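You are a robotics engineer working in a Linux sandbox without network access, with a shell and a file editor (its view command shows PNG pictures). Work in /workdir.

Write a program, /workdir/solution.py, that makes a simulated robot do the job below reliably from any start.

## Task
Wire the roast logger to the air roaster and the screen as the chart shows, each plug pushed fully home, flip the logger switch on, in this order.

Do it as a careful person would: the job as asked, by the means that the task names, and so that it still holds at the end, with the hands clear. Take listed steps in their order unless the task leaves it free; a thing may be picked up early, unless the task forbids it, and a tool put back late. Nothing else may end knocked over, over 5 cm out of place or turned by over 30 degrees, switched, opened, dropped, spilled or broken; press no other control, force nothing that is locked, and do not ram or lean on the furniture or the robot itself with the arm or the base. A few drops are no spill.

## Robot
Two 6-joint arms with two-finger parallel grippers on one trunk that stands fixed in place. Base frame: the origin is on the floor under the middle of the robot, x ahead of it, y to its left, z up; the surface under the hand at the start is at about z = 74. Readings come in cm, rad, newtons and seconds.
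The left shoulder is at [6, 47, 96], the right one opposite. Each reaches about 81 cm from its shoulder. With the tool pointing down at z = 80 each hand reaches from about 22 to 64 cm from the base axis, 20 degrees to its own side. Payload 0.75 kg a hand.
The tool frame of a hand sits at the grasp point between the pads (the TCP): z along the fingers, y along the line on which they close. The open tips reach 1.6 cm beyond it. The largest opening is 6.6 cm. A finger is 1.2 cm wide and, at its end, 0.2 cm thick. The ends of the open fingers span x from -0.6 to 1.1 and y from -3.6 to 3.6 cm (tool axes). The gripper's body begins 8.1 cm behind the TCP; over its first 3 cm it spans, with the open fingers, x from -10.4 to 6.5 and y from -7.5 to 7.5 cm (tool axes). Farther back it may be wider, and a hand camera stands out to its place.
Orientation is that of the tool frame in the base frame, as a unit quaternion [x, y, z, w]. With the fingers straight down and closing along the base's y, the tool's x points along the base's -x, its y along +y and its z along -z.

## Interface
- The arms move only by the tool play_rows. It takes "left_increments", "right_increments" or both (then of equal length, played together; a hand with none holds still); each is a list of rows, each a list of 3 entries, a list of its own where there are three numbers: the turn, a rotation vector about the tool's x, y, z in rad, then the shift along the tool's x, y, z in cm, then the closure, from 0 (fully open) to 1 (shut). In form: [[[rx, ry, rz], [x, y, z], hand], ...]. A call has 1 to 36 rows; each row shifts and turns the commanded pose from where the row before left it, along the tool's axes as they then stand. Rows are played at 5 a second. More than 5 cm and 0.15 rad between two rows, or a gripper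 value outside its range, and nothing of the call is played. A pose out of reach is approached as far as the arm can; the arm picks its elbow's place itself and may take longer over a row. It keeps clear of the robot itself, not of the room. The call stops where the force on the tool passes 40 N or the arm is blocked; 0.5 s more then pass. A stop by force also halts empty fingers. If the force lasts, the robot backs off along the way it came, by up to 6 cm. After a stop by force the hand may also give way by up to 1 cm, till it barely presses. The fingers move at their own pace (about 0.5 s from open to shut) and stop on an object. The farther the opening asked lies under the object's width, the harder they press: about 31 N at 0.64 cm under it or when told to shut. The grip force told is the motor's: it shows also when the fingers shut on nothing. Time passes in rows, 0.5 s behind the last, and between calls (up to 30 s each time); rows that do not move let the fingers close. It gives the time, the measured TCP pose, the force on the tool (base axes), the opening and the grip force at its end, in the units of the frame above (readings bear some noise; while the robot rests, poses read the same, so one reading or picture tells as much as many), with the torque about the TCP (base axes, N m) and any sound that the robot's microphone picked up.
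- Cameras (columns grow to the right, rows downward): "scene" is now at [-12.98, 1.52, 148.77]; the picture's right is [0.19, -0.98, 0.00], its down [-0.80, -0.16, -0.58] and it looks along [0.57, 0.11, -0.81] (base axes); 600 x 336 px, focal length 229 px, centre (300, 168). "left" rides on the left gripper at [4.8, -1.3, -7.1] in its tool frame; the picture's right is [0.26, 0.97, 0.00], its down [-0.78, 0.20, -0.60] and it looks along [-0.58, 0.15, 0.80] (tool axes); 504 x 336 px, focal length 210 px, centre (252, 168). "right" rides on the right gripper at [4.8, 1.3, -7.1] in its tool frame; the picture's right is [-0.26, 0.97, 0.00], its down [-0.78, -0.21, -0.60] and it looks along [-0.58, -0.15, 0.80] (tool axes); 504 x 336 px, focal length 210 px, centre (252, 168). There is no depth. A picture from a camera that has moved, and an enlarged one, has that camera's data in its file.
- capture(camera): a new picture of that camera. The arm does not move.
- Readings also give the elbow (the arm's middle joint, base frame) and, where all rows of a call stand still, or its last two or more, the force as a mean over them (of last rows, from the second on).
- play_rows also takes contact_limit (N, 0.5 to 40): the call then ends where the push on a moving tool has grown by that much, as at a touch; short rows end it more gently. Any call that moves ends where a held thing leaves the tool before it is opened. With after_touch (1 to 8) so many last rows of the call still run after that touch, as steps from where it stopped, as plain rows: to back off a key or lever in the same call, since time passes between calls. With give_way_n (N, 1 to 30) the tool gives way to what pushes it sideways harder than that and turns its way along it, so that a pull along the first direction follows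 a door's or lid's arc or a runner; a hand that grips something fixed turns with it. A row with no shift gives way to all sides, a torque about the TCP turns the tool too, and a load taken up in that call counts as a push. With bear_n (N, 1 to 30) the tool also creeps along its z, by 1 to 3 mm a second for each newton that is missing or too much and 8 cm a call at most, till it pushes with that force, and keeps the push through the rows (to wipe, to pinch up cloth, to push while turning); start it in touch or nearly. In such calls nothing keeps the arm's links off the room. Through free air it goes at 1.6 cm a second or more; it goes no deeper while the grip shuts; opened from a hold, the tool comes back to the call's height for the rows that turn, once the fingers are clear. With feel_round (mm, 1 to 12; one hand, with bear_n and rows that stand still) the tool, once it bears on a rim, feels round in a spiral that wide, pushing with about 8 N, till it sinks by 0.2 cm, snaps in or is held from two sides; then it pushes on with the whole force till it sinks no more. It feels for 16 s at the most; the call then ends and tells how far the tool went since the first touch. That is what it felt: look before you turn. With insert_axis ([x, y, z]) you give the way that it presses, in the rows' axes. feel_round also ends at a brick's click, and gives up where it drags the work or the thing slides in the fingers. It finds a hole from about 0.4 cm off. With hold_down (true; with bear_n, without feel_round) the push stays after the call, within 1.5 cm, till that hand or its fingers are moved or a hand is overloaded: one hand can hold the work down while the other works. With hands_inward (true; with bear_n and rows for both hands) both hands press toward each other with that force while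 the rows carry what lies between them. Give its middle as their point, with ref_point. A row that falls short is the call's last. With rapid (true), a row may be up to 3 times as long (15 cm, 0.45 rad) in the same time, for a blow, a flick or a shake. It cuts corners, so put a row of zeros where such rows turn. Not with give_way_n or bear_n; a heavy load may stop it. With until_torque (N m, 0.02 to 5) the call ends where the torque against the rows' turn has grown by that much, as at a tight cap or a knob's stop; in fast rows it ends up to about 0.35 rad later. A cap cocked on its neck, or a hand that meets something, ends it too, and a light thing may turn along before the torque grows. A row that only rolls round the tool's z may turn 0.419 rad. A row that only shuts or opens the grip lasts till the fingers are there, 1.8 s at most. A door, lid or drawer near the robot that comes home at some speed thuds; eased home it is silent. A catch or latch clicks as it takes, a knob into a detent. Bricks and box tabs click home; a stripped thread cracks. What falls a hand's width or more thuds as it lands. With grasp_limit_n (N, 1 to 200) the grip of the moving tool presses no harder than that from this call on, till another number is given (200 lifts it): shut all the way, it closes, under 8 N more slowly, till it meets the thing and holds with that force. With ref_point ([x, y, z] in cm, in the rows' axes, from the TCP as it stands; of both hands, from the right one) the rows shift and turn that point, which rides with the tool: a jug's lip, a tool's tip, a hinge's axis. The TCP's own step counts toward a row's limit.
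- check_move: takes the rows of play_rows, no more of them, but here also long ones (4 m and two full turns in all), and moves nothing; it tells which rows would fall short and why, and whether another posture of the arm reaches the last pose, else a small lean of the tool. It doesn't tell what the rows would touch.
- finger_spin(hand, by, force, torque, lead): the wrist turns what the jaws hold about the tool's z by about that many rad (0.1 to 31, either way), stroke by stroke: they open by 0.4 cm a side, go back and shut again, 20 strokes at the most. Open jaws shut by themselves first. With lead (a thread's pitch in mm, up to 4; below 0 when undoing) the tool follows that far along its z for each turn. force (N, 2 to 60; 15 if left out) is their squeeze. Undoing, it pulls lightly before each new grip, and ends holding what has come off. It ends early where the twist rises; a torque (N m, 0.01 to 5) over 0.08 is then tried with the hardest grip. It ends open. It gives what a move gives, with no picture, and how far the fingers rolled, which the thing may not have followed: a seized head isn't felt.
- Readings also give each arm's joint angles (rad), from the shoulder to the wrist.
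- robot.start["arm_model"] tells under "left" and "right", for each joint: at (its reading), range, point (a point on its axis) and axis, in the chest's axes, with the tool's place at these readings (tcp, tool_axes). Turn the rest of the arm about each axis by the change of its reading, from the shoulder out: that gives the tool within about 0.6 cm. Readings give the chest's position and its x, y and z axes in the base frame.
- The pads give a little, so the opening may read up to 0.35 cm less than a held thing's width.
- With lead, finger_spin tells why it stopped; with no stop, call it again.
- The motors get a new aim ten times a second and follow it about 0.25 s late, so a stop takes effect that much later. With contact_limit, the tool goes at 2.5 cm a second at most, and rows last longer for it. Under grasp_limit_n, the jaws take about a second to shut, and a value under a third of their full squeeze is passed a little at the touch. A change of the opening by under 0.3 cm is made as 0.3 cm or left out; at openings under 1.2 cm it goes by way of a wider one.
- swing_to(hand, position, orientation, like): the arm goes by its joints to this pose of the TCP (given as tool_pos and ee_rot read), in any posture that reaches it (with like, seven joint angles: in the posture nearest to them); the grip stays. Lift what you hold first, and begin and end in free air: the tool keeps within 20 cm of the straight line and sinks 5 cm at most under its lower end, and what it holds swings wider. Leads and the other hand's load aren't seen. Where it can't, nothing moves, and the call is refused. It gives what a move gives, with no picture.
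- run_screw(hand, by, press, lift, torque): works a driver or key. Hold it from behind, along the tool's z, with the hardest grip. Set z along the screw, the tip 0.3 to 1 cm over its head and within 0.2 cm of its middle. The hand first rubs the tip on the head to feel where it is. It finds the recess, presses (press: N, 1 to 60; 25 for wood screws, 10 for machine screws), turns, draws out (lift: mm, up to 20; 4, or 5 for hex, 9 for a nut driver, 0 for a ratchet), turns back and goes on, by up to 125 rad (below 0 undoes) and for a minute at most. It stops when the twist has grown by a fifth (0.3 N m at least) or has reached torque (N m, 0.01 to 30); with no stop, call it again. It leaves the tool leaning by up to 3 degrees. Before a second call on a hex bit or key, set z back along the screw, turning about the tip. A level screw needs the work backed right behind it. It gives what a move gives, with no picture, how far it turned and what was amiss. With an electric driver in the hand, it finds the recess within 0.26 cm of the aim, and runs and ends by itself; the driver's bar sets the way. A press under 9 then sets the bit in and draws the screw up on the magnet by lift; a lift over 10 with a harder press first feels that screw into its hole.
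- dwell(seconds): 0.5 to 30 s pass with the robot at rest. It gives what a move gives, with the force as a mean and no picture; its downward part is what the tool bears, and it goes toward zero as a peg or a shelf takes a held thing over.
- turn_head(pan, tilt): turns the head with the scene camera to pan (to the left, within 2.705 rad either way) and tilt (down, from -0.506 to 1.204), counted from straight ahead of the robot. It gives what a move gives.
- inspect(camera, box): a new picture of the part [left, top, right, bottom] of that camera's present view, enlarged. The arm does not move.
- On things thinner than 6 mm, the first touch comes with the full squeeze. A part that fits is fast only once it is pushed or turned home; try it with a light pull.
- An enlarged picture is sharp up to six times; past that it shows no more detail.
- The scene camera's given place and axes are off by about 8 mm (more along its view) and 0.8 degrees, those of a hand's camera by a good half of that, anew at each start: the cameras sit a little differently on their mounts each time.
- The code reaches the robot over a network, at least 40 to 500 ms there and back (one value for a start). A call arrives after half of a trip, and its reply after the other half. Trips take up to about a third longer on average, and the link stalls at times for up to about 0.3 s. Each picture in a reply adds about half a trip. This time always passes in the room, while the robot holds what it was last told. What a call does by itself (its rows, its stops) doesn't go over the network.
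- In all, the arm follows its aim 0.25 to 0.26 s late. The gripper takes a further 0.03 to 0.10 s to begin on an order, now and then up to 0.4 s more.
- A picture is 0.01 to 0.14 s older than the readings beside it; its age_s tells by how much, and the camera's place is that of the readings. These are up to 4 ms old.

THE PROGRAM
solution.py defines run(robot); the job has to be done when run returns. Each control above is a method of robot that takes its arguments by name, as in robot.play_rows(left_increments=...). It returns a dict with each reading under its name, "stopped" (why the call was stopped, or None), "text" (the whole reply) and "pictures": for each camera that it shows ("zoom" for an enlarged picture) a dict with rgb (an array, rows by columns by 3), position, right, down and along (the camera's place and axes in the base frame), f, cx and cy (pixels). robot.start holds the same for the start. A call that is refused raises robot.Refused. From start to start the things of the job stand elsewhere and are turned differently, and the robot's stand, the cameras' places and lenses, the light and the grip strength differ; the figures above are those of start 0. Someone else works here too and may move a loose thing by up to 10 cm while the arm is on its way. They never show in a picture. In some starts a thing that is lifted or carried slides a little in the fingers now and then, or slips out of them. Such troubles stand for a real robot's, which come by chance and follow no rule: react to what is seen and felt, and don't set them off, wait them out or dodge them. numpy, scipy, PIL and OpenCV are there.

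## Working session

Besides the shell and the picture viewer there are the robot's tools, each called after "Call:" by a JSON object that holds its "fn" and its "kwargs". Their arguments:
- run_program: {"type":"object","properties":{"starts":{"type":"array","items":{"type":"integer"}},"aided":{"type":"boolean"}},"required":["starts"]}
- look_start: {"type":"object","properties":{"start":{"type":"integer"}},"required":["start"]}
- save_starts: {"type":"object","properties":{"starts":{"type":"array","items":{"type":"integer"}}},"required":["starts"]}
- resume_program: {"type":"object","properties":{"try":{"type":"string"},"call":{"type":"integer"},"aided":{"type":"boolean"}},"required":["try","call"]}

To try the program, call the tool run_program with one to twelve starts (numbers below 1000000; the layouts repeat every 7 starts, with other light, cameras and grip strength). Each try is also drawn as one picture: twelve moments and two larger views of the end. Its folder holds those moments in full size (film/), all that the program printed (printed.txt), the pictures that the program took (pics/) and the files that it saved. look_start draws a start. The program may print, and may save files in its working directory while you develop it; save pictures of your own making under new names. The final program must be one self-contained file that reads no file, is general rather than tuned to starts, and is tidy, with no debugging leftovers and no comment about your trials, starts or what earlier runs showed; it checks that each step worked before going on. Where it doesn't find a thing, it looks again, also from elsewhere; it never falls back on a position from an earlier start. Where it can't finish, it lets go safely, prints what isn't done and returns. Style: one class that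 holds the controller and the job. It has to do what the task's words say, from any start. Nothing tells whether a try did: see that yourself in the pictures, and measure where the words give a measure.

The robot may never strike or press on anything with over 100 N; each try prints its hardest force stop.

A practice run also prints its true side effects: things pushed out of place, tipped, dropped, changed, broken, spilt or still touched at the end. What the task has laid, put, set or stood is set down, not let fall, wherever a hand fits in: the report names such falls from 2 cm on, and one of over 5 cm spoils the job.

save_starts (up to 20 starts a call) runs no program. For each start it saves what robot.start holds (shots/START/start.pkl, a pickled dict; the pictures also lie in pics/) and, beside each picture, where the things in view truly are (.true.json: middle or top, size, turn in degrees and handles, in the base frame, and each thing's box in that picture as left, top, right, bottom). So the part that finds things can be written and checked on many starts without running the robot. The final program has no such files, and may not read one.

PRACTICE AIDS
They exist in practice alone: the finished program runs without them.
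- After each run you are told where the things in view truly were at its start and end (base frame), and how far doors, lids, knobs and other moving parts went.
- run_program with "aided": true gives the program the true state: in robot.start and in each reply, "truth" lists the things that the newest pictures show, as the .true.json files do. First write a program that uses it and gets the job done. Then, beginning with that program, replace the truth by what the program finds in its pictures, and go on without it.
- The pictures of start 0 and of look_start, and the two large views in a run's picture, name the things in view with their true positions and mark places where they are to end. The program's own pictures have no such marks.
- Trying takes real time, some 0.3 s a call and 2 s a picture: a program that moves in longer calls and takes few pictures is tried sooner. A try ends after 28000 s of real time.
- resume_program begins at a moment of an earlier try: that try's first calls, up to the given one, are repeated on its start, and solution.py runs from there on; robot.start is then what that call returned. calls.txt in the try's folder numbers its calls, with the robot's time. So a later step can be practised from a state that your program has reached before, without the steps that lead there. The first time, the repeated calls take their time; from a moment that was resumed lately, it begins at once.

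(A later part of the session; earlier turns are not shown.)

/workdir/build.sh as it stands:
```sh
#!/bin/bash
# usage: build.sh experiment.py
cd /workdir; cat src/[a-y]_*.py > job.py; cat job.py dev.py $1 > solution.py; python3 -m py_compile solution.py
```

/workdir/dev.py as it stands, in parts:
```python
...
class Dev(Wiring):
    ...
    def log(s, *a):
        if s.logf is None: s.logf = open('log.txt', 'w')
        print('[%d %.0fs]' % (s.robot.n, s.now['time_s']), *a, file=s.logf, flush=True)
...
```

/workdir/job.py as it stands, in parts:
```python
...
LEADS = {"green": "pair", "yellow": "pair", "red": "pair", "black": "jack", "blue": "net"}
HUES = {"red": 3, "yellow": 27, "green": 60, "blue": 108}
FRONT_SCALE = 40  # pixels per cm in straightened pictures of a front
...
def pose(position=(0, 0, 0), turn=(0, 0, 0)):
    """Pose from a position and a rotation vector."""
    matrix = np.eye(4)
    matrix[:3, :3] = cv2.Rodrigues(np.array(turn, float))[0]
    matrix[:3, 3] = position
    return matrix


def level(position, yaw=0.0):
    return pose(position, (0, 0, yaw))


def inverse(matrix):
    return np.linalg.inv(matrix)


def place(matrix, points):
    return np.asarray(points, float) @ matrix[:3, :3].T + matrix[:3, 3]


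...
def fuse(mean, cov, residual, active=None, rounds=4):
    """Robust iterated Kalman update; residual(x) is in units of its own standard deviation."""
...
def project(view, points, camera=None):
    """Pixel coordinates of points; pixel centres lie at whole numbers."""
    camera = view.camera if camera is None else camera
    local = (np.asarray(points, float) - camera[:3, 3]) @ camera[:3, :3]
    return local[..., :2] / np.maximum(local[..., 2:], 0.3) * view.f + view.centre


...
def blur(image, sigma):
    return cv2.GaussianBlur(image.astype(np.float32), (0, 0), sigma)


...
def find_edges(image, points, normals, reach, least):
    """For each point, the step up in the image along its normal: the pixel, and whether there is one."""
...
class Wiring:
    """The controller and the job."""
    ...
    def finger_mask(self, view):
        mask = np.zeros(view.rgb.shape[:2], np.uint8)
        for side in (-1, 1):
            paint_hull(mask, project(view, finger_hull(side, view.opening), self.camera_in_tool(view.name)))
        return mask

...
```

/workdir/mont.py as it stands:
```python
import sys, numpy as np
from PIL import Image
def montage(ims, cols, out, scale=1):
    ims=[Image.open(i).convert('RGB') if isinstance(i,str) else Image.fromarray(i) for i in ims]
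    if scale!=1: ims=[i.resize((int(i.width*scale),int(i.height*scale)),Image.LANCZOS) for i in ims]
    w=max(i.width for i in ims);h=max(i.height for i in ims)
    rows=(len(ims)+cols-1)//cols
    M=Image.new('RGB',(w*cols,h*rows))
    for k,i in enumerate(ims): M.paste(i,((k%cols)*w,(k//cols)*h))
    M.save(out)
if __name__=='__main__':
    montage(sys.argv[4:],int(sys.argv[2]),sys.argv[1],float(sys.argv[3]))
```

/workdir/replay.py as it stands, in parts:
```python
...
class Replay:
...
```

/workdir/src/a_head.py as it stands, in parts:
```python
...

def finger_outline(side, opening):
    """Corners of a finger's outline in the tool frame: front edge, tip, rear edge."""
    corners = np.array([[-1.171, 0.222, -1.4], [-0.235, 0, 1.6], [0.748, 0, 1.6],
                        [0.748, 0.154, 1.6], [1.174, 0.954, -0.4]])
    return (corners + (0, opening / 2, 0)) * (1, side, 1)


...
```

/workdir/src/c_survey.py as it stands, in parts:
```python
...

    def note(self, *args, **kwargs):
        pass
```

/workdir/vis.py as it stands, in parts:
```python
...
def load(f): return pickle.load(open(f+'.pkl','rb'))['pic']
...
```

View /workdir/v/a.png

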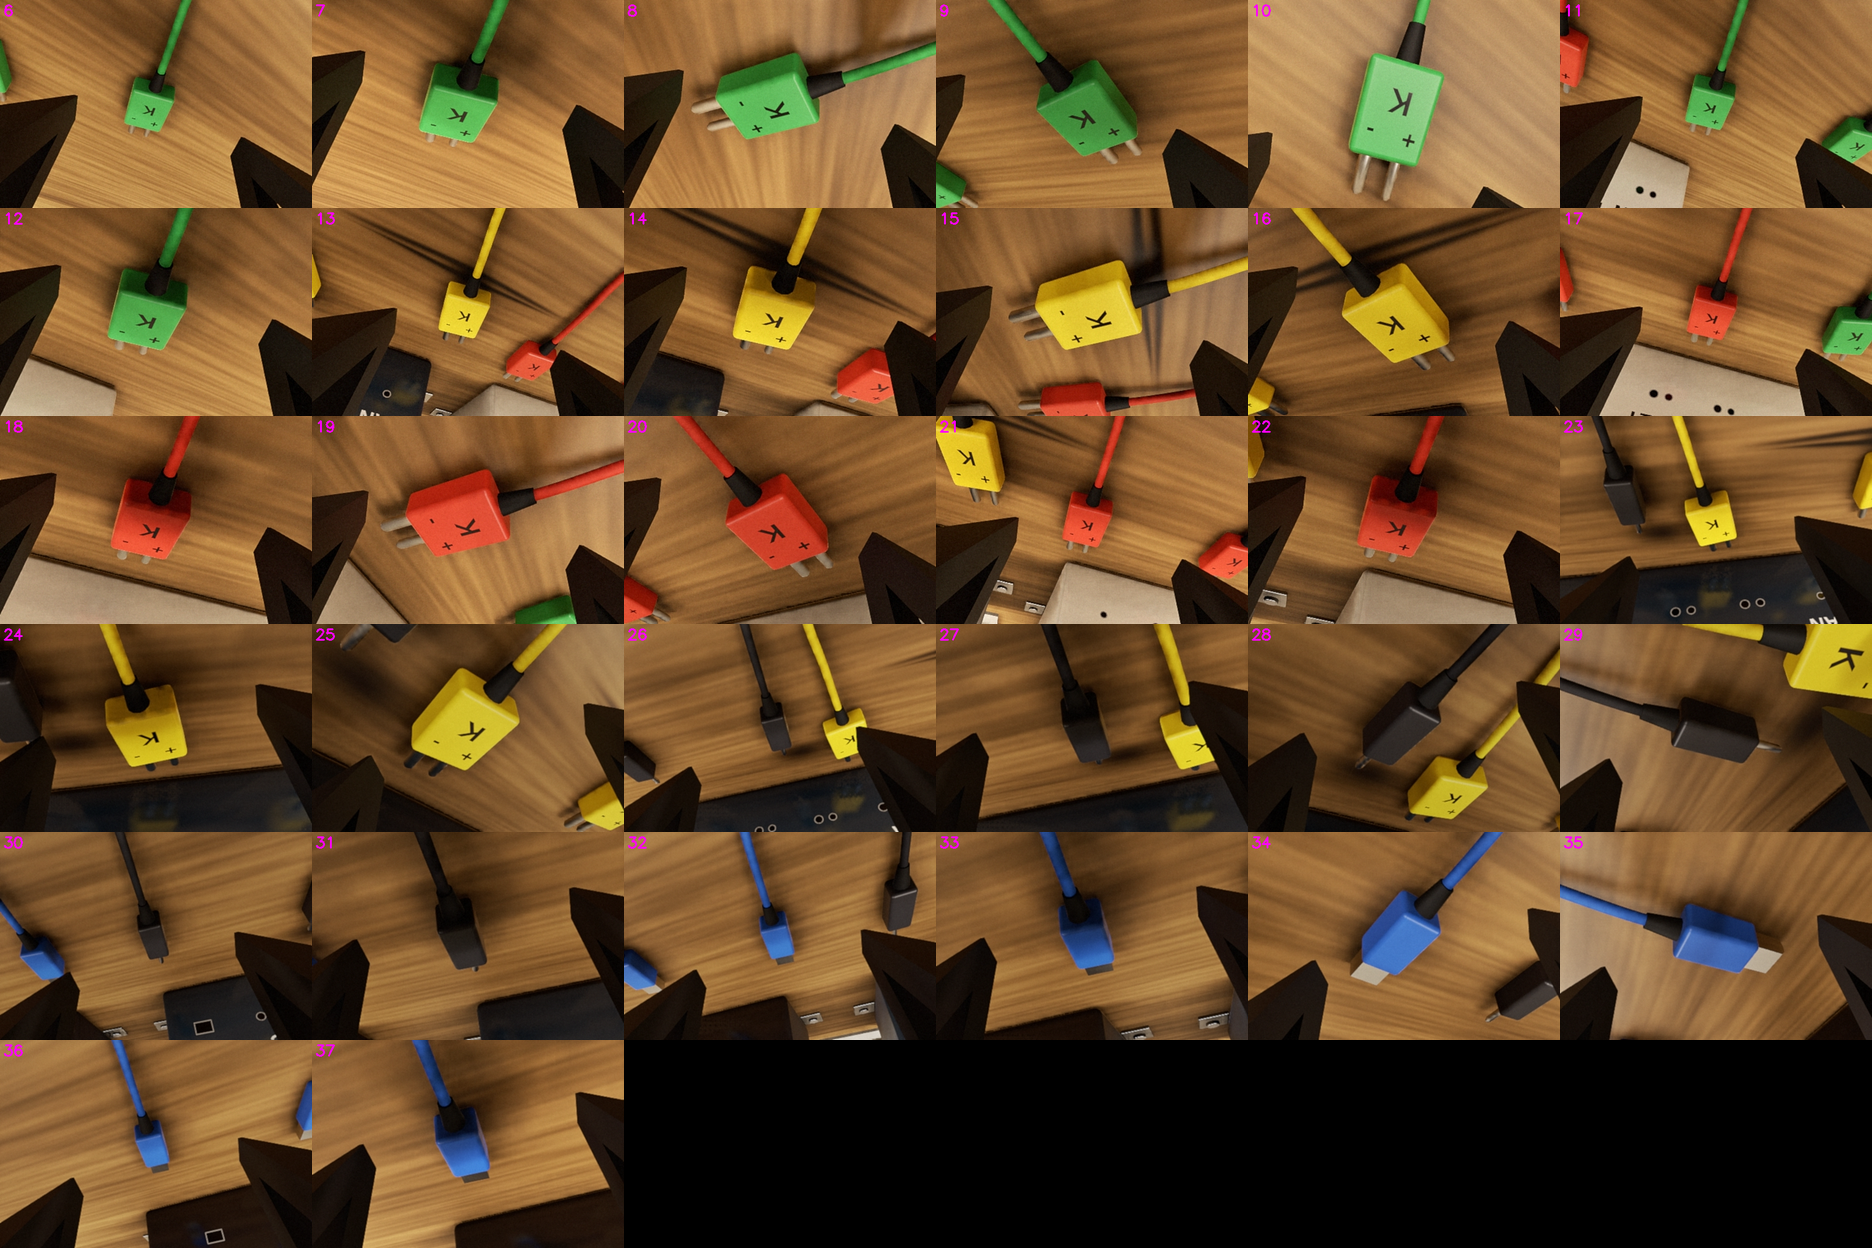

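```bash
cd /workdir && cat > t1.py <<'E'
import pickle, numpy as np, cv2
from mont import montage
from job import hsv
ims=[]
for d,ids in (('runs/011_start16',(10,15,29,35)),('runs/011_start0',None)):
    vs,b=pickle.load(open(d+'/views.pkl','rb'))
    if ids is None:
        ids=[]
        for n in ('green','yellow','black','blue'):
            k=[i for i,(a,t,v) in enumerate(vs) if t and t['name'].startswith(n)]; ids.append(k[min(len(k)-1,3)])
    for i in ids:
        im=vs[i][2]['rgb']; f=im.astype(np.float32)
        warm=(f[...,0]-f[...,2])/(f[...,0]+f[...,2]+10)
        ims+= [im, np.dstack([np.clip(warm*300+60,0,255).astype(np.uint8)]*3)]
montage(ims,4,'v/a.png',0.9)
E
python3 t1.py
```

```text
(no output)
```

View /workdir/v/a.png

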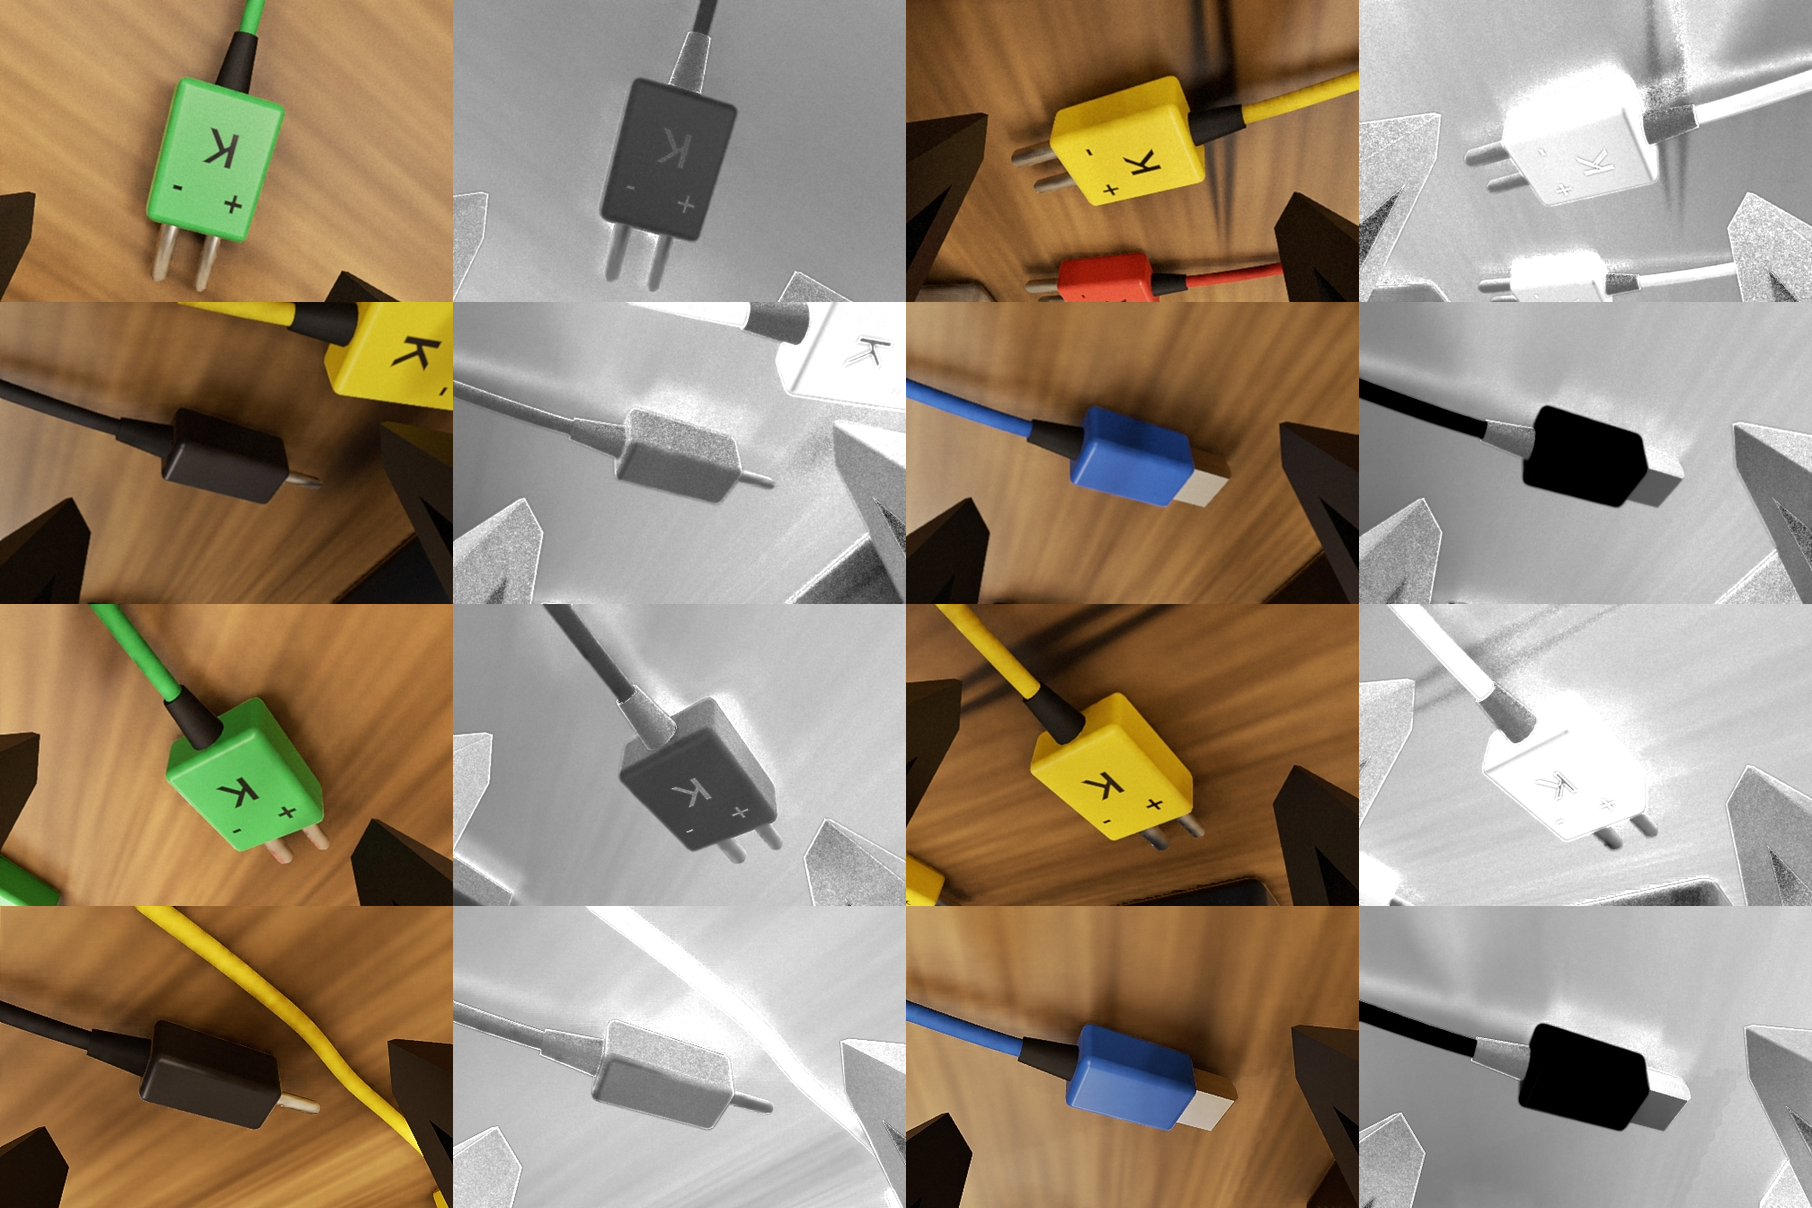

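```bash
cd /workdir && python3 - <<'E'
s=open('src/a_head.py').read()
s=s.replace('''HUES = {''','''# A plug's frame lies in the middle of its body's front. Behind the body comes a black sleeve.
PLUGS = {"pair": Record(body=(3.1, 2.5, 1.3), nose=(1.5, 1.55, 0.45), rounding=0.15),
         "jack": Record(body=(3.0, 1.4, 1.4), nose=(1.4, 0.35, 0.35), rounding=0.15),
         "net": Record(body=(2.8, 1.6, 1.4), nose=(1.2, 1.2, 0.85), rounding=0.15)}
SLEEVE = Record(length=1.3, wide=0.42, narrow=0.27)
HUES = {''')
s+='''

def tint(rgb, colour):
    """A picture in which a plug of this colour is higher than the wood, by about 0.4."""
    red, green, blue = np.moveaxis(blur(rgb, 0.6), 2, 0)
    if colour == "black":
        return -0.5 * np.log(red + 10)
    more, less, whole = {"green": (green, red, green + red), "blue": (blue, red, blue + red),
                         "red": (red, green, green + red), "yellow": (green, blue, red)}[colour]
    return (more - less) / (whole + 20)


def box_corners(first, size):
    """Corners of a box that lies round the x axis, from first on."""
    return np.array(list(product((0, 1), (-0.5, 0.5), (-0.5, 0.5)))) * size + (first, 0, 0)


def cone_points(first, last, first_radius, last_radius):
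    turns = np.linspace(0, 2 * np.pi, 12, endpoint=False)
    return np.array([(x, radius * np.cos(turn), radius * np.sin(turn))
                     for x, radius in ((first, first_radius), (last, last_radius)) for turn in turns])


def plug_parts(shape):
    """Points that span a plug's body, its sleeve and the beginning of its cord."""
    rear = -shape.body[0]
    return (box_corners(rear, shape.body), cone_points(rear, rear - SLEEVE.length, SLEEVE.wide, SLEEVE.narrow),
            cone_points(rear, rear - 4, SLEEVE.wide + 0.08, 0.5))


def grazing(eye, point, along, radius):
    """The two normals of a round edge at which the sight from an eye grazes it."""
    sight = (eye - point) - along * ((eye - point) @ along)
    distance = np.linalg.norm(sight)
    across = np.cross(along, sight) * np.sqrt(max(0, 1 - (radius / distance) ** 2))
    return [(sight * radius / distance + side * across) / distance for side in (-1, 1)]


def plug_outline(shape, eye):
    """Points on the outline of a plug as seen from an eye, each with its edge's direction, its normal
    and whether it lies on the sleeve."""
    samples = []
    middle, inner = np.array([-shape.body[0] / 2, 0, 0]), np.array(shape.body) / 2 - shape.rounding
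    for signs in product((-1, 0, 1), repeat=3):
        if signs.count(0) == 1:
            along, centre = np.eye(3)[signs.index(0)], middle + inner * signs
            for normal in grazing(eye, centre, along, shape.rounding):
                if (normal * signs >= 0).all():
                    half = inner @ along
                    samples += [(centre + t * along + shape.rounding * normal, along, normal, (0, 0, 0))
                                for t in np.linspace(-half, half, int(12 * half))]
    for t in np.linspace(0.15, 0.85, 5):
        along, centre = np.eye(3)[0], np.array([-shape.body[0] - t * SLEEVE.length, 0, 0])
        radius = SLEEVE.wide + t * (SLEEVE.narrow - SLEEVE.wide)
        samples += [(centre + radius * normal, along, normal, (1, 1, 1)) for normal in grazing(eye, centre, along, radius)]
    points, along, normals, sleeve = np.array(samples).transpose(1, 0, 2)
    return points, along, normals, sleeve[:, 0] > 0
'''
open('src/a_head.py','w').write(s)
E
cat > src/d_plugs.py <<'E'
    # ------------------------------------------------------------------------------ the plugs

    def outline_edges(self, view, colour, plug, reach):
        """Points of a plug's outline that are in sight, their normals in the picture, the edges found
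        within reach of them and whether each was found."""
        shape = PLUGS[LEADS[colour]]
        eye = place(inverse(plug), view.camera[:3, 3])
        points, along, outward, sleeve = plug_outline(shape, eye)
        pixels, ahead, outside = (project(view, place(plug, points + step)) for step in (0, 0.05 * along, 0.05 * outward))
        normals = (ahead - pixels)[:, ::-1] * (1, -1)
        normals *= np.sign(((pixels - outside) * normals).sum(axis=1, keepdims=True))
        normals /= np.linalg.norm(normals, axis=1, keepdims=True)
        body, _, cord = (project(view, place(plug, part)) for part in plug_parts(shape))
        covered = np.where(sleeve, covers(body, pixels), covers(cord, pixels))
        free = ~covered & (ndimage.map_coordinates(view.hidden, pixels.T[::-1], order=0, cval=1) == 0)
        edges, found = np.zeros_like(pixels), np.zeros(len(pixels), bool)
        for part, shade in ((~sleeve, colour), (sleeve, "black")):
            edges[part], found[part] = find_edges(tint(view.rgb, shade), pixels[part], normals[part],
                                                  max(1.5, reach * view.f / np.linalg.norm(eye)), 0.03)
        return points[free], normals[free], edges[free], found[free]

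    def fit_plug(self, view, colour, guess, spread, reaches):
        """A plug's pose fitted to its outline, with the share of the outline that agrees.

        The spread tells how far the guess may be off, along and about the axes of the body's middle."""
        middle = pose((-PLUGS[LEADS[colour]].body[0] / 2, 0, 0))
        blurred = max(0.4, 0.015 * view.f / np.linalg.norm(guess[:3, 3] - view.camera[:3, 3]))

        def moved(x):
            return guess @ middle @ pose(x[:3], x[3:]) @ inverse(middle)

        x = np.zeros(6)
        for reach in reaches:
            points, normals, edges, found = self.outline_edges(view, colour, moved(x), reach)
            if found.sum() < 8:
                return Record(colour=colour, pose=guess, share=0.0, seen=len(points))

            def residual(x):
                misses = ((project(view, place(moved(x), points)) - edges) * normals).sum(axis=1)
                return misses[found] / (blurred * max(1, reach / 0.15))

            x, _ = fuse(np.zeros(6), np.diag(np.square(spread) / 4), residual)
        share = (np.abs(residual(x)) < 2).sum() / len(points)
        return Record(colour=colour, pose=moved(x), share=share, seen=len(points))

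E
python3 - <<'E'
s=open('/workdir/src/a_head.py').read()
s=s.replace('''def tint(''','''def covers(corners, pixels):
    """Which pixels lie within the hull of some corners."""
    hull = cv2.convexHull(corners.astype(np.float32))
    return np.array([cv2.pointPolygonTest(hull, (float(u), float(v)), False) >= 0 for u, v in pixels])


def tint(''')
open('/workdir/src/a_head.py','w').write(s)
s=open('/workdir/src/c_survey.py').read()
s=s.replace('''    def note(self, *args, **kwargs):
        pass

''','')
open('/workdir/src/c_survey.py','w').write(s)
open('/workdir/src/y_note.py','w').write('''    def note(self, *args, **kwargs):
        pass

''')
E
./build.sh x_plugs.py; cat > dims.py <<'E'
import pickle, numpy as np, cv2, replay, job
from job import *
from mont import montage
from scipy.optimize import least_squares
data=[]
for d in ('runs/011_start16','runs/011_start0'):
    w=Wiring(replay.Replay(d)); vs,b=pickle.load(open(d+'/views.pkl','rb')); w.belief=b
    off=np.array([b[33]-54.25,b[34]+3.65,0])
    for a,t,v in vs:
        if a!='hand': continue
        v=Record(**v); v.hidden=w.finger_mask(v); col=t['name'].split()[0]; sh=PLUGS[LEADS[col]]
        g=level(np.r_[t['centre'][:2],b[24]+sh.body[2]/2]+off,np.radians(t['yaw']+90))@pose((1.5,0,0))
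        f=w.fit_plug(v,col,g,(1,1,.1,.02,.02,.2),(.5,.3,.15,.08))
        data.append(Record(w=w,v=v,col=col,pose=f.pose,table=b[24],t=t,share=f.share))
print([round(d.share,2) for d in data])
def draw(d):
    im=d.v.rgb.copy(); pts,n,e,f=d.w.outline_edges(d.v,d.col,d.pose,.06)
    for p in project(d.v,place(d.pose,pts)): cv2.circle(im,tuple(np.round(p).astype(int)),1,(255,0,255),-1)
    for p in project(d.v,place(d.pose,box_corners(0,PLUGS[LEADS[d.col]].nose))): cv2.circle(im,tuple(np.round(p).astype(int)),1,(0,255,255),-1)
    for p in project(d.v,place(d.pose,plug_parts(PLUGS[LEADS[d.col]])[1][12:])): cv2.circle(im,tuple(np.round(p).astype(int)),1,(0,255,255),-1)
    return im
for kind in PLUGS:
    D=[d for d in data if LEADS[d.col]==kind and d.share>0.3]; sh=PLUGS[kind]
    for it in range(3):
        E_=[]
        for d in D:
            eye=place(inverse(d.pose),d.v.camera[:3,3]); allp=plug_outline(sh,eye)
            pts,n,e,f=d.w.outline_edges(d.v,d.col,d.pose,.08)
            idx=[np.linalg.norm(allp[0]-p,axis=1).argmin() for p in pts]
            nor=allp[2][idx]; sl=allp[3][idx]
            inner=np.array(sh.body)/2-sh.rounding
            unit=(pts-sh.rounding*nor+[sh.body[0]/2,0,0])/inner; tt=(-pts[:,0]-sh.body[0])/SLEEVE.length
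            E_.append((unit[f],nor[f],sl[f],tt[f],n[f],e[f]))
        def res(x):
            out=[]; body=x[:3]; r=x[3]
            for k,(d,(u,nor,sl,tt,n,e)) in enumerate(zip(D,E_)):
                q=x[6+6*k:12+6*k]; P=d.pose@pose(q[:3],q[3:])
                pts=u*(body/2-r)+r*nor-[body[0]/2,0,0]
                sp=np.outer(-body[0]-tt*SLEEVE.length,[1,0,0])+nor*(x[4]+tt*(x[5]-x[4]))[:,None]
                pts[sl]=sp[sl]
                out+=[((project(d.v,place(P,pts))-e)*n).sum(1)/0.7,[(P[2,3]-body[2]/2-d.table)/0.05,P[2,0]/.006,P[2,1]/.006]]
            return np.concatenate(out)
        r=least_squares(res,np.r_[sh.body,sh.rounding,SLEEVE.wide,SLEEVE.narrow,np.zeros(6*len(D))],loss='soft_l1',max_nfev=12)
        sh.body=tuple(r.x[:3]); sh.rounding=r.x[3]
        for k,d in enumerate(D): q=r.x[6+6*k:12+6*k]; d.pose=d.pose@pose(q[:3],q[3:])
    print(kind,len(D),r.x[:6],np.median(np.abs(r.fun)), 'z',np.array([d.pose[2,3]-sh.body[2]/2-d.table for d in D]).round(2))
    print('tilt',np.array([d.pose[2,0] for d in D]).round(3))
montage([draw(data[i]) for i in (1,4,9,12,21,23,27,29)],4,'v/a.png',0.95)
pickle.dump([(d.col,vars(d.v),d.pose) for d in data],open('dims.pkl','wb'))
E
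time python3 dims.py
```

```text
[np.float64(1.0), np.float64(0.97), np.float64(0.97), np.float64(1.0), np.float64(0.95), np.float64(1.0), np.float64(1.0), np.float64(0.93), np.float64(0.94), np.float64(0.9), np.float64(0.93), np.float64(0.97), np.float64(0.97), np.float64(0.97), np.float64(0.99), np.float64(0.99), np.float64(1.0), np.float64(0.99), np.float64(0.97), np.float64(1.0), np.float64(0.95), np.float64(0.78), np.float64(1.0), np.float64(1.0), np.float64(0.96), np.float64(0.75), np.float64(0.98), np.float64(1.0), np.float64(0.98), np.float64(1.0), np.float64(1.0), np.float64(1.0), np.float64(1.0), np.float64(1.0), np.float64(0.99), np.float64(1.0), np.float64(0.43), np.float64(0.97), np.float64(0.99), np.float64(0.96), np.float64(0.93), np.float64(1.0), np.float64(1.0), np.float64(1.0), np.float64(0.96), np.float64(0.96), np.float64(0.99), np.float64(1.0), np.float64(0.94), np.float64(0.96), np.float64(1.0), np.float64(0.65), np.float64(0.77), np.float64(0.95), np.float64(0.98), np.float64(0.91), np.float64(0.95), np.float64(1.0), np.float64(0.98), np.float64(1.0), np.float64(1.0), np.float64(1.0), np.float64(1.0)]
pair 39 [3.114 2.442 1.278 0.174 0.396 0.252] 0.3018019408004093 z [-0.05 -0.22 -0.12 -0.12 -0.13 -0.02 -0.18  0.4   0.07  0.1   0.11  0.01 -0.21 -0.05 -0.1   0.1  -0.19  0.53  0.21  0.14 -0.06 -0.07 -0.01 -0.02 -0.    0.    0.39  0.08  0.08  0.03  0.01 -0.13 -0.01 -0.02  0.04 -0.1
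  0.33  0.01  0.04]
tilt [-0.001  0.012 -0.    -0.003  0.002 -0.004  0.001 -0.011 -0.001 -0.002 -0.004  0.007  0.022 -0.001  0.002  0.002  0.015 -0.014 -0.008  0.001 -0.001 -0.007  0.001 -0.008  0.003 -0.001 -0.009  0.004 -0.002 -0.003  0.002
  0.003 -0.001 -0.007 -0.     0.    -0.006  0.005  0.001]
jack 12 [2.836 1.269 1.249 0.032 0.409 0.258] 0.3623890087989687 z [-0.03 -0.06 -0.03 -0.02 -0.02 -0.07 -0.01  0.09  0.03  0.02  0.15  0.07]
tilt [-0.     0.001 -0.002  0.001 -0.001  0.     0.001  0.001 -0.006 -0.    -0.001 -0.002]
net 12 [2.743 1.593 1.404 0.225 0.406 0.248] 0.21689923929850427 z [ 0.06  0.    0.02  0.02  0.06  0.02  0.03 -0.09 -0.06 -0.14 -0.01 -0.13]
tilt [ 0.     0.002 -0.002  0.002 -0.    -0.    -0.     0.     0.001  0.001 -0.001 -0.001]
real	0m20.067s
user	0m26.247s
sys	0m0.659s
```

View /workdir/v/a.png

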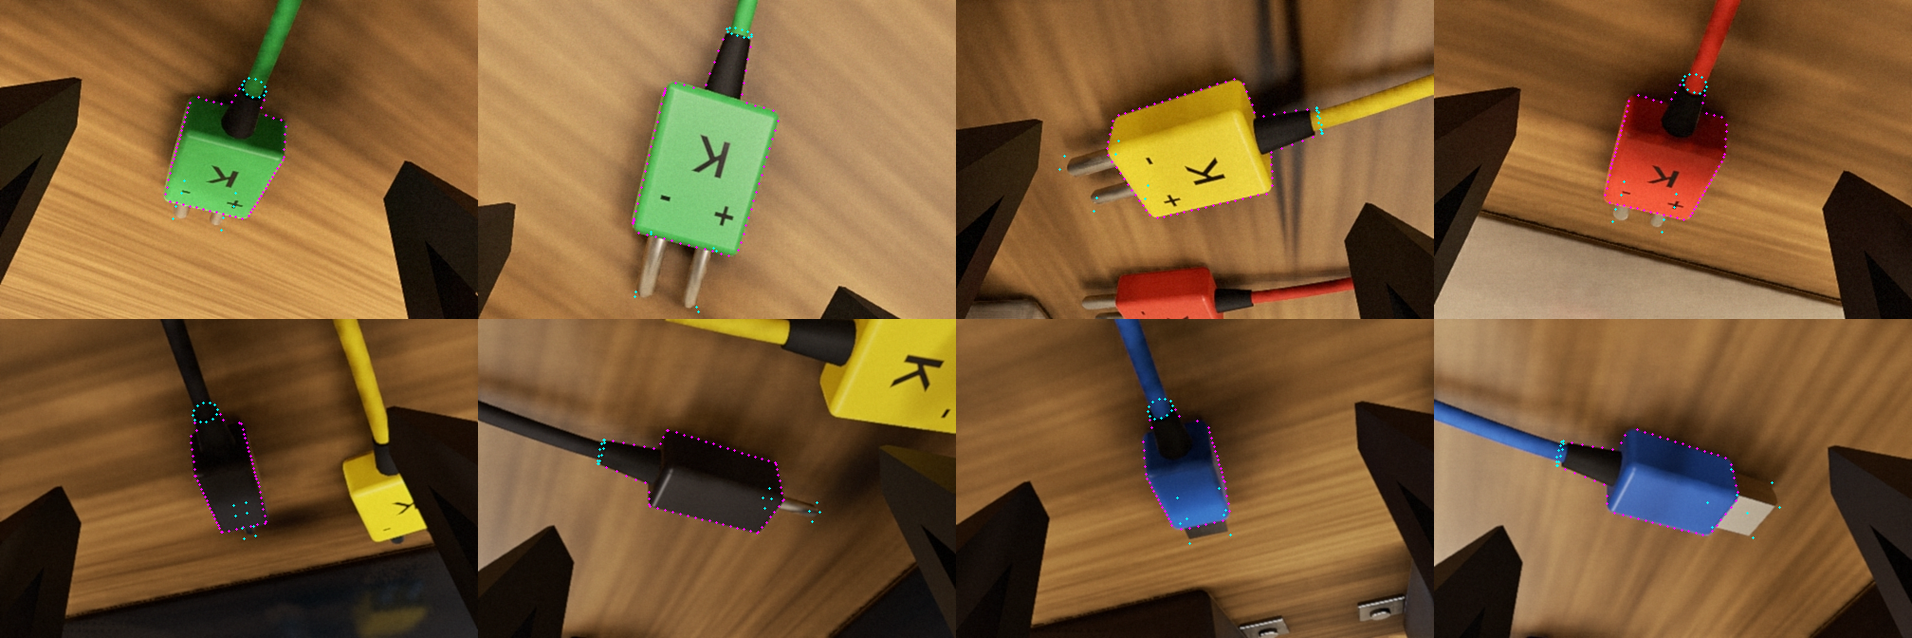

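```bash
cd /workdir && python3 - <<'E'
s=open('src/a_head.py').read()
s=s.replace('''def finger_outline(''','''def centre_edges(rgb, points, normals):
    """Move points that lie near edges to where the colour is half way from one side's to the other's."""
    steps = np.arange(-2.5, 2.51, 0.25)
    for _ in range(2):
        path = (points[:, None] + steps[None, :, None] * normals[:, None]).astype(np.float32)
        profile = cv2.remap(rgb.astype(np.float32), path[..., 0], path[..., 1], cv2.INTER_LINEAR)
        change = profile[:, -4:].mean(axis=1) - profile[:, :4].mean(axis=1)
        rise = np.clip(np.einsum("nkc,nc->nk", np.gradient(profile, axis=1), change), 0, None) ** 2 + 1e-6
        points = points + np.clip(rise @ steps / rise.sum(axis=1), -1, 1)[:, None] * normals
    return points


def finger_outline(''')
open('src/a_head.py','w').write(s)
s=open('src/d_plugs.py').read()
s=s.replace("return points[free], normals[free], edges[free], found[free]","return points[free], normals[free], centre_edges(view.rgb, edges, normals)[free], found[free]")
open('src/d_plugs.py','w').write(s)
s=open('dims.py').read()
s=s.replace("print([round(d.share,2) for d in data])","print(np.array([d.share for d in data]).round(2))")
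s=s.replace("            return np.concatenate(out)","            return np.concatenate(out+[[(r-0.15)/0.002]*5])")
s=s.replace("and d.share>0.3","and d.share>0.8")
open('dims.py','w').write(s)
E
./build.sh x_plugs.py; python3 dims.py
```

```text
[0.97 0.87 1.   1.   0.89 0.99 0.96 0.93 0.94 0.97 0.99 1.   0.81 0.97 0.99 0.99 0.83 0.99 0.97 1.   0.96 0.69 0.98 0.98 0.79 0.67 0.96 0.96 1.   1.   1.   1.   0.94 0.97 0.96 0.99 0.37 0.93 0.99 0.96 1.   0.99 1.
 0.94 0.99 0.99 1.   0.97 1.   1.   1.   0.54 0.77 0.97 0.98 0.88 0.96 1.   1.   1.   1.   0.96 1.  ]
pair 38 [3.112 2.441 1.244 0.15  0.407 0.253] 0.28428802792059704 z [-0.01 -0.16 -0.1  -0.1  -0.11  0.01 -0.08  0.09  0.03  0.02  0.01  0.03 -0.13 -0.08 -0.07  0.07 -0.07  0.14  0.05  0.02  0.   -0.03  0.01  0.    0.03  0.08  0.04  0.05 -0.05  0.05 -0.02  0.   -0.02  0.05 -0.03  0.06
 -0.04 -0.02]
tilt [-0.001  0.017 -0.001 -0.001  0.002 -0.002 -0.003 -0.006 -0.006 -0.001 -0.    -0.006  0.027 -0.001 -0.001 -0.007  0.006 -0.004  0.    -0.001  0.001 -0.006  0.004 -0.007  0.001 -0.008 -0.003  0.002 -0.001 -0.008 -0.
  0.003 -0.003 -0.005 -0.002 -0.002  0.001 -0.001]
jack 7 [2.904 1.333 1.333 0.15  0.407 0.26 ] 0.2431701507309325 z [-0.06 -0.04 -0.03  0.02  0.01  0.13  0.03]
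tilt [ 0.001  0.     0.002  0.001 -0.001  0.     0.   ]
net 12 [2.718 1.563 1.34  0.15  0.411 0.257] 0.26481358680250433 z [ 0.06  0.02  0.01  0.03  0.06  0.04  0.   -0.07 -0.07 -0.12 -0.02 -0.09]
tilt [-0.001  0.    -0.004  0.002 -0.001 -0.002 -0.001  0.    -0.002  0.001 -0.002 -0.003]
```

```bash
cd /workdir && sed -i 's/(r-0.15)\/0.002/(r-0.2)\/0.002/' dims.py && sed -i 's/body=(3.1, 2.5, 1.3), nose=(1.5, 1.55, 0.45), rounding=0.15/body=(3.14, 2.47, 1.29), nose=(1.5, 1.55, 0.45), rounding=0.2/; s/body=(3.0, 1.4, 1.4), nose=(1.4, 0.35, 0.35), rounding=0.15/body=(2.93, 1.37, 1.37), nose=(1.4, 0.35, 0.35), rounding=0.2/; s/body=(2.8, 1.6, 1.4), nose=(1.2, 1.2, 0.85), rounding=0.15/body=(2.75, 1.59, 1.39), nose=(1.25, 1.2, 0.85), rounding=0.2/; s/length=1.3, wide=0.42, narrow=0.27/length=1.25, wide=0.407, narrow=0.26/' src/a_head.py && ./build.sh x_plugs.py && python3 - <<'E'
s=open('/workdir/dims.py').read()
s=s.replace("montage([draw(data[i]) for i in (1,4,9,12,21,23,27,29)],4,'v/a.png',0.95)","montage([draw(d) for d in sorted(data,key=lambda d:d.share)[:8]],4,'v/a.png',0.95)")
open('/workdir/dims.py','w').write(s)
E
python3 dims.py | grep -v tilt
```

```text
[1.   0.91 1.   1.   0.97 0.99 0.94 0.93 0.95 0.99 0.97 1.   0.8  1.   1.   1.   0.88 1.   0.98 1.   0.88 0.76 1.   1.   0.9  0.66 1.   0.98 1.   1.   1.   1.   0.97 0.97 1.   1.   0.42 0.94 0.98 0.97 1.   1.   1.
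 0.97 1.   1.   1.   1.   1.   1.   1.   0.52 0.76 0.98 0.96 0.9  0.96 1.   1.   1.   1.   1.   1.  ]
pair 38 [3.13  2.454 1.278 0.2   0.405 0.256] 0.22784720252297325 z [-0.01 -0.18 -0.09 -0.08 -0.12 -0.   -0.09  0.08  0.02  0.02  0.02  0.02 -0.15 -0.07 -0.05  0.06 -0.07  0.12  0.04  0.03 -0.   -0.04  0.02  0.02  0.02  0.06  0.02  0.06 -0.04  0.03 -0.03  0.01 -0.01  0.04 -0.04  0.06
 -0.04 -0.02]
  0.002 -0.003 -0.002  0.    -0.001  0.001 -0.   ]
jack 8 [2.921 1.349 1.365 0.2   0.405 0.262] 0.23859299430719857 z [-0.08 -0.03 -0.   -0.08  0.04  0.02  0.14  0.04]
net 12 [2.737 1.577 1.374 0.2   0.408 0.26 ] 0.2159370999567009 z [ 0.05  0.01  0.03  0.04  0.06  0.03  0.   -0.07 -0.05 -0.12 -0.02 -0.09]
```

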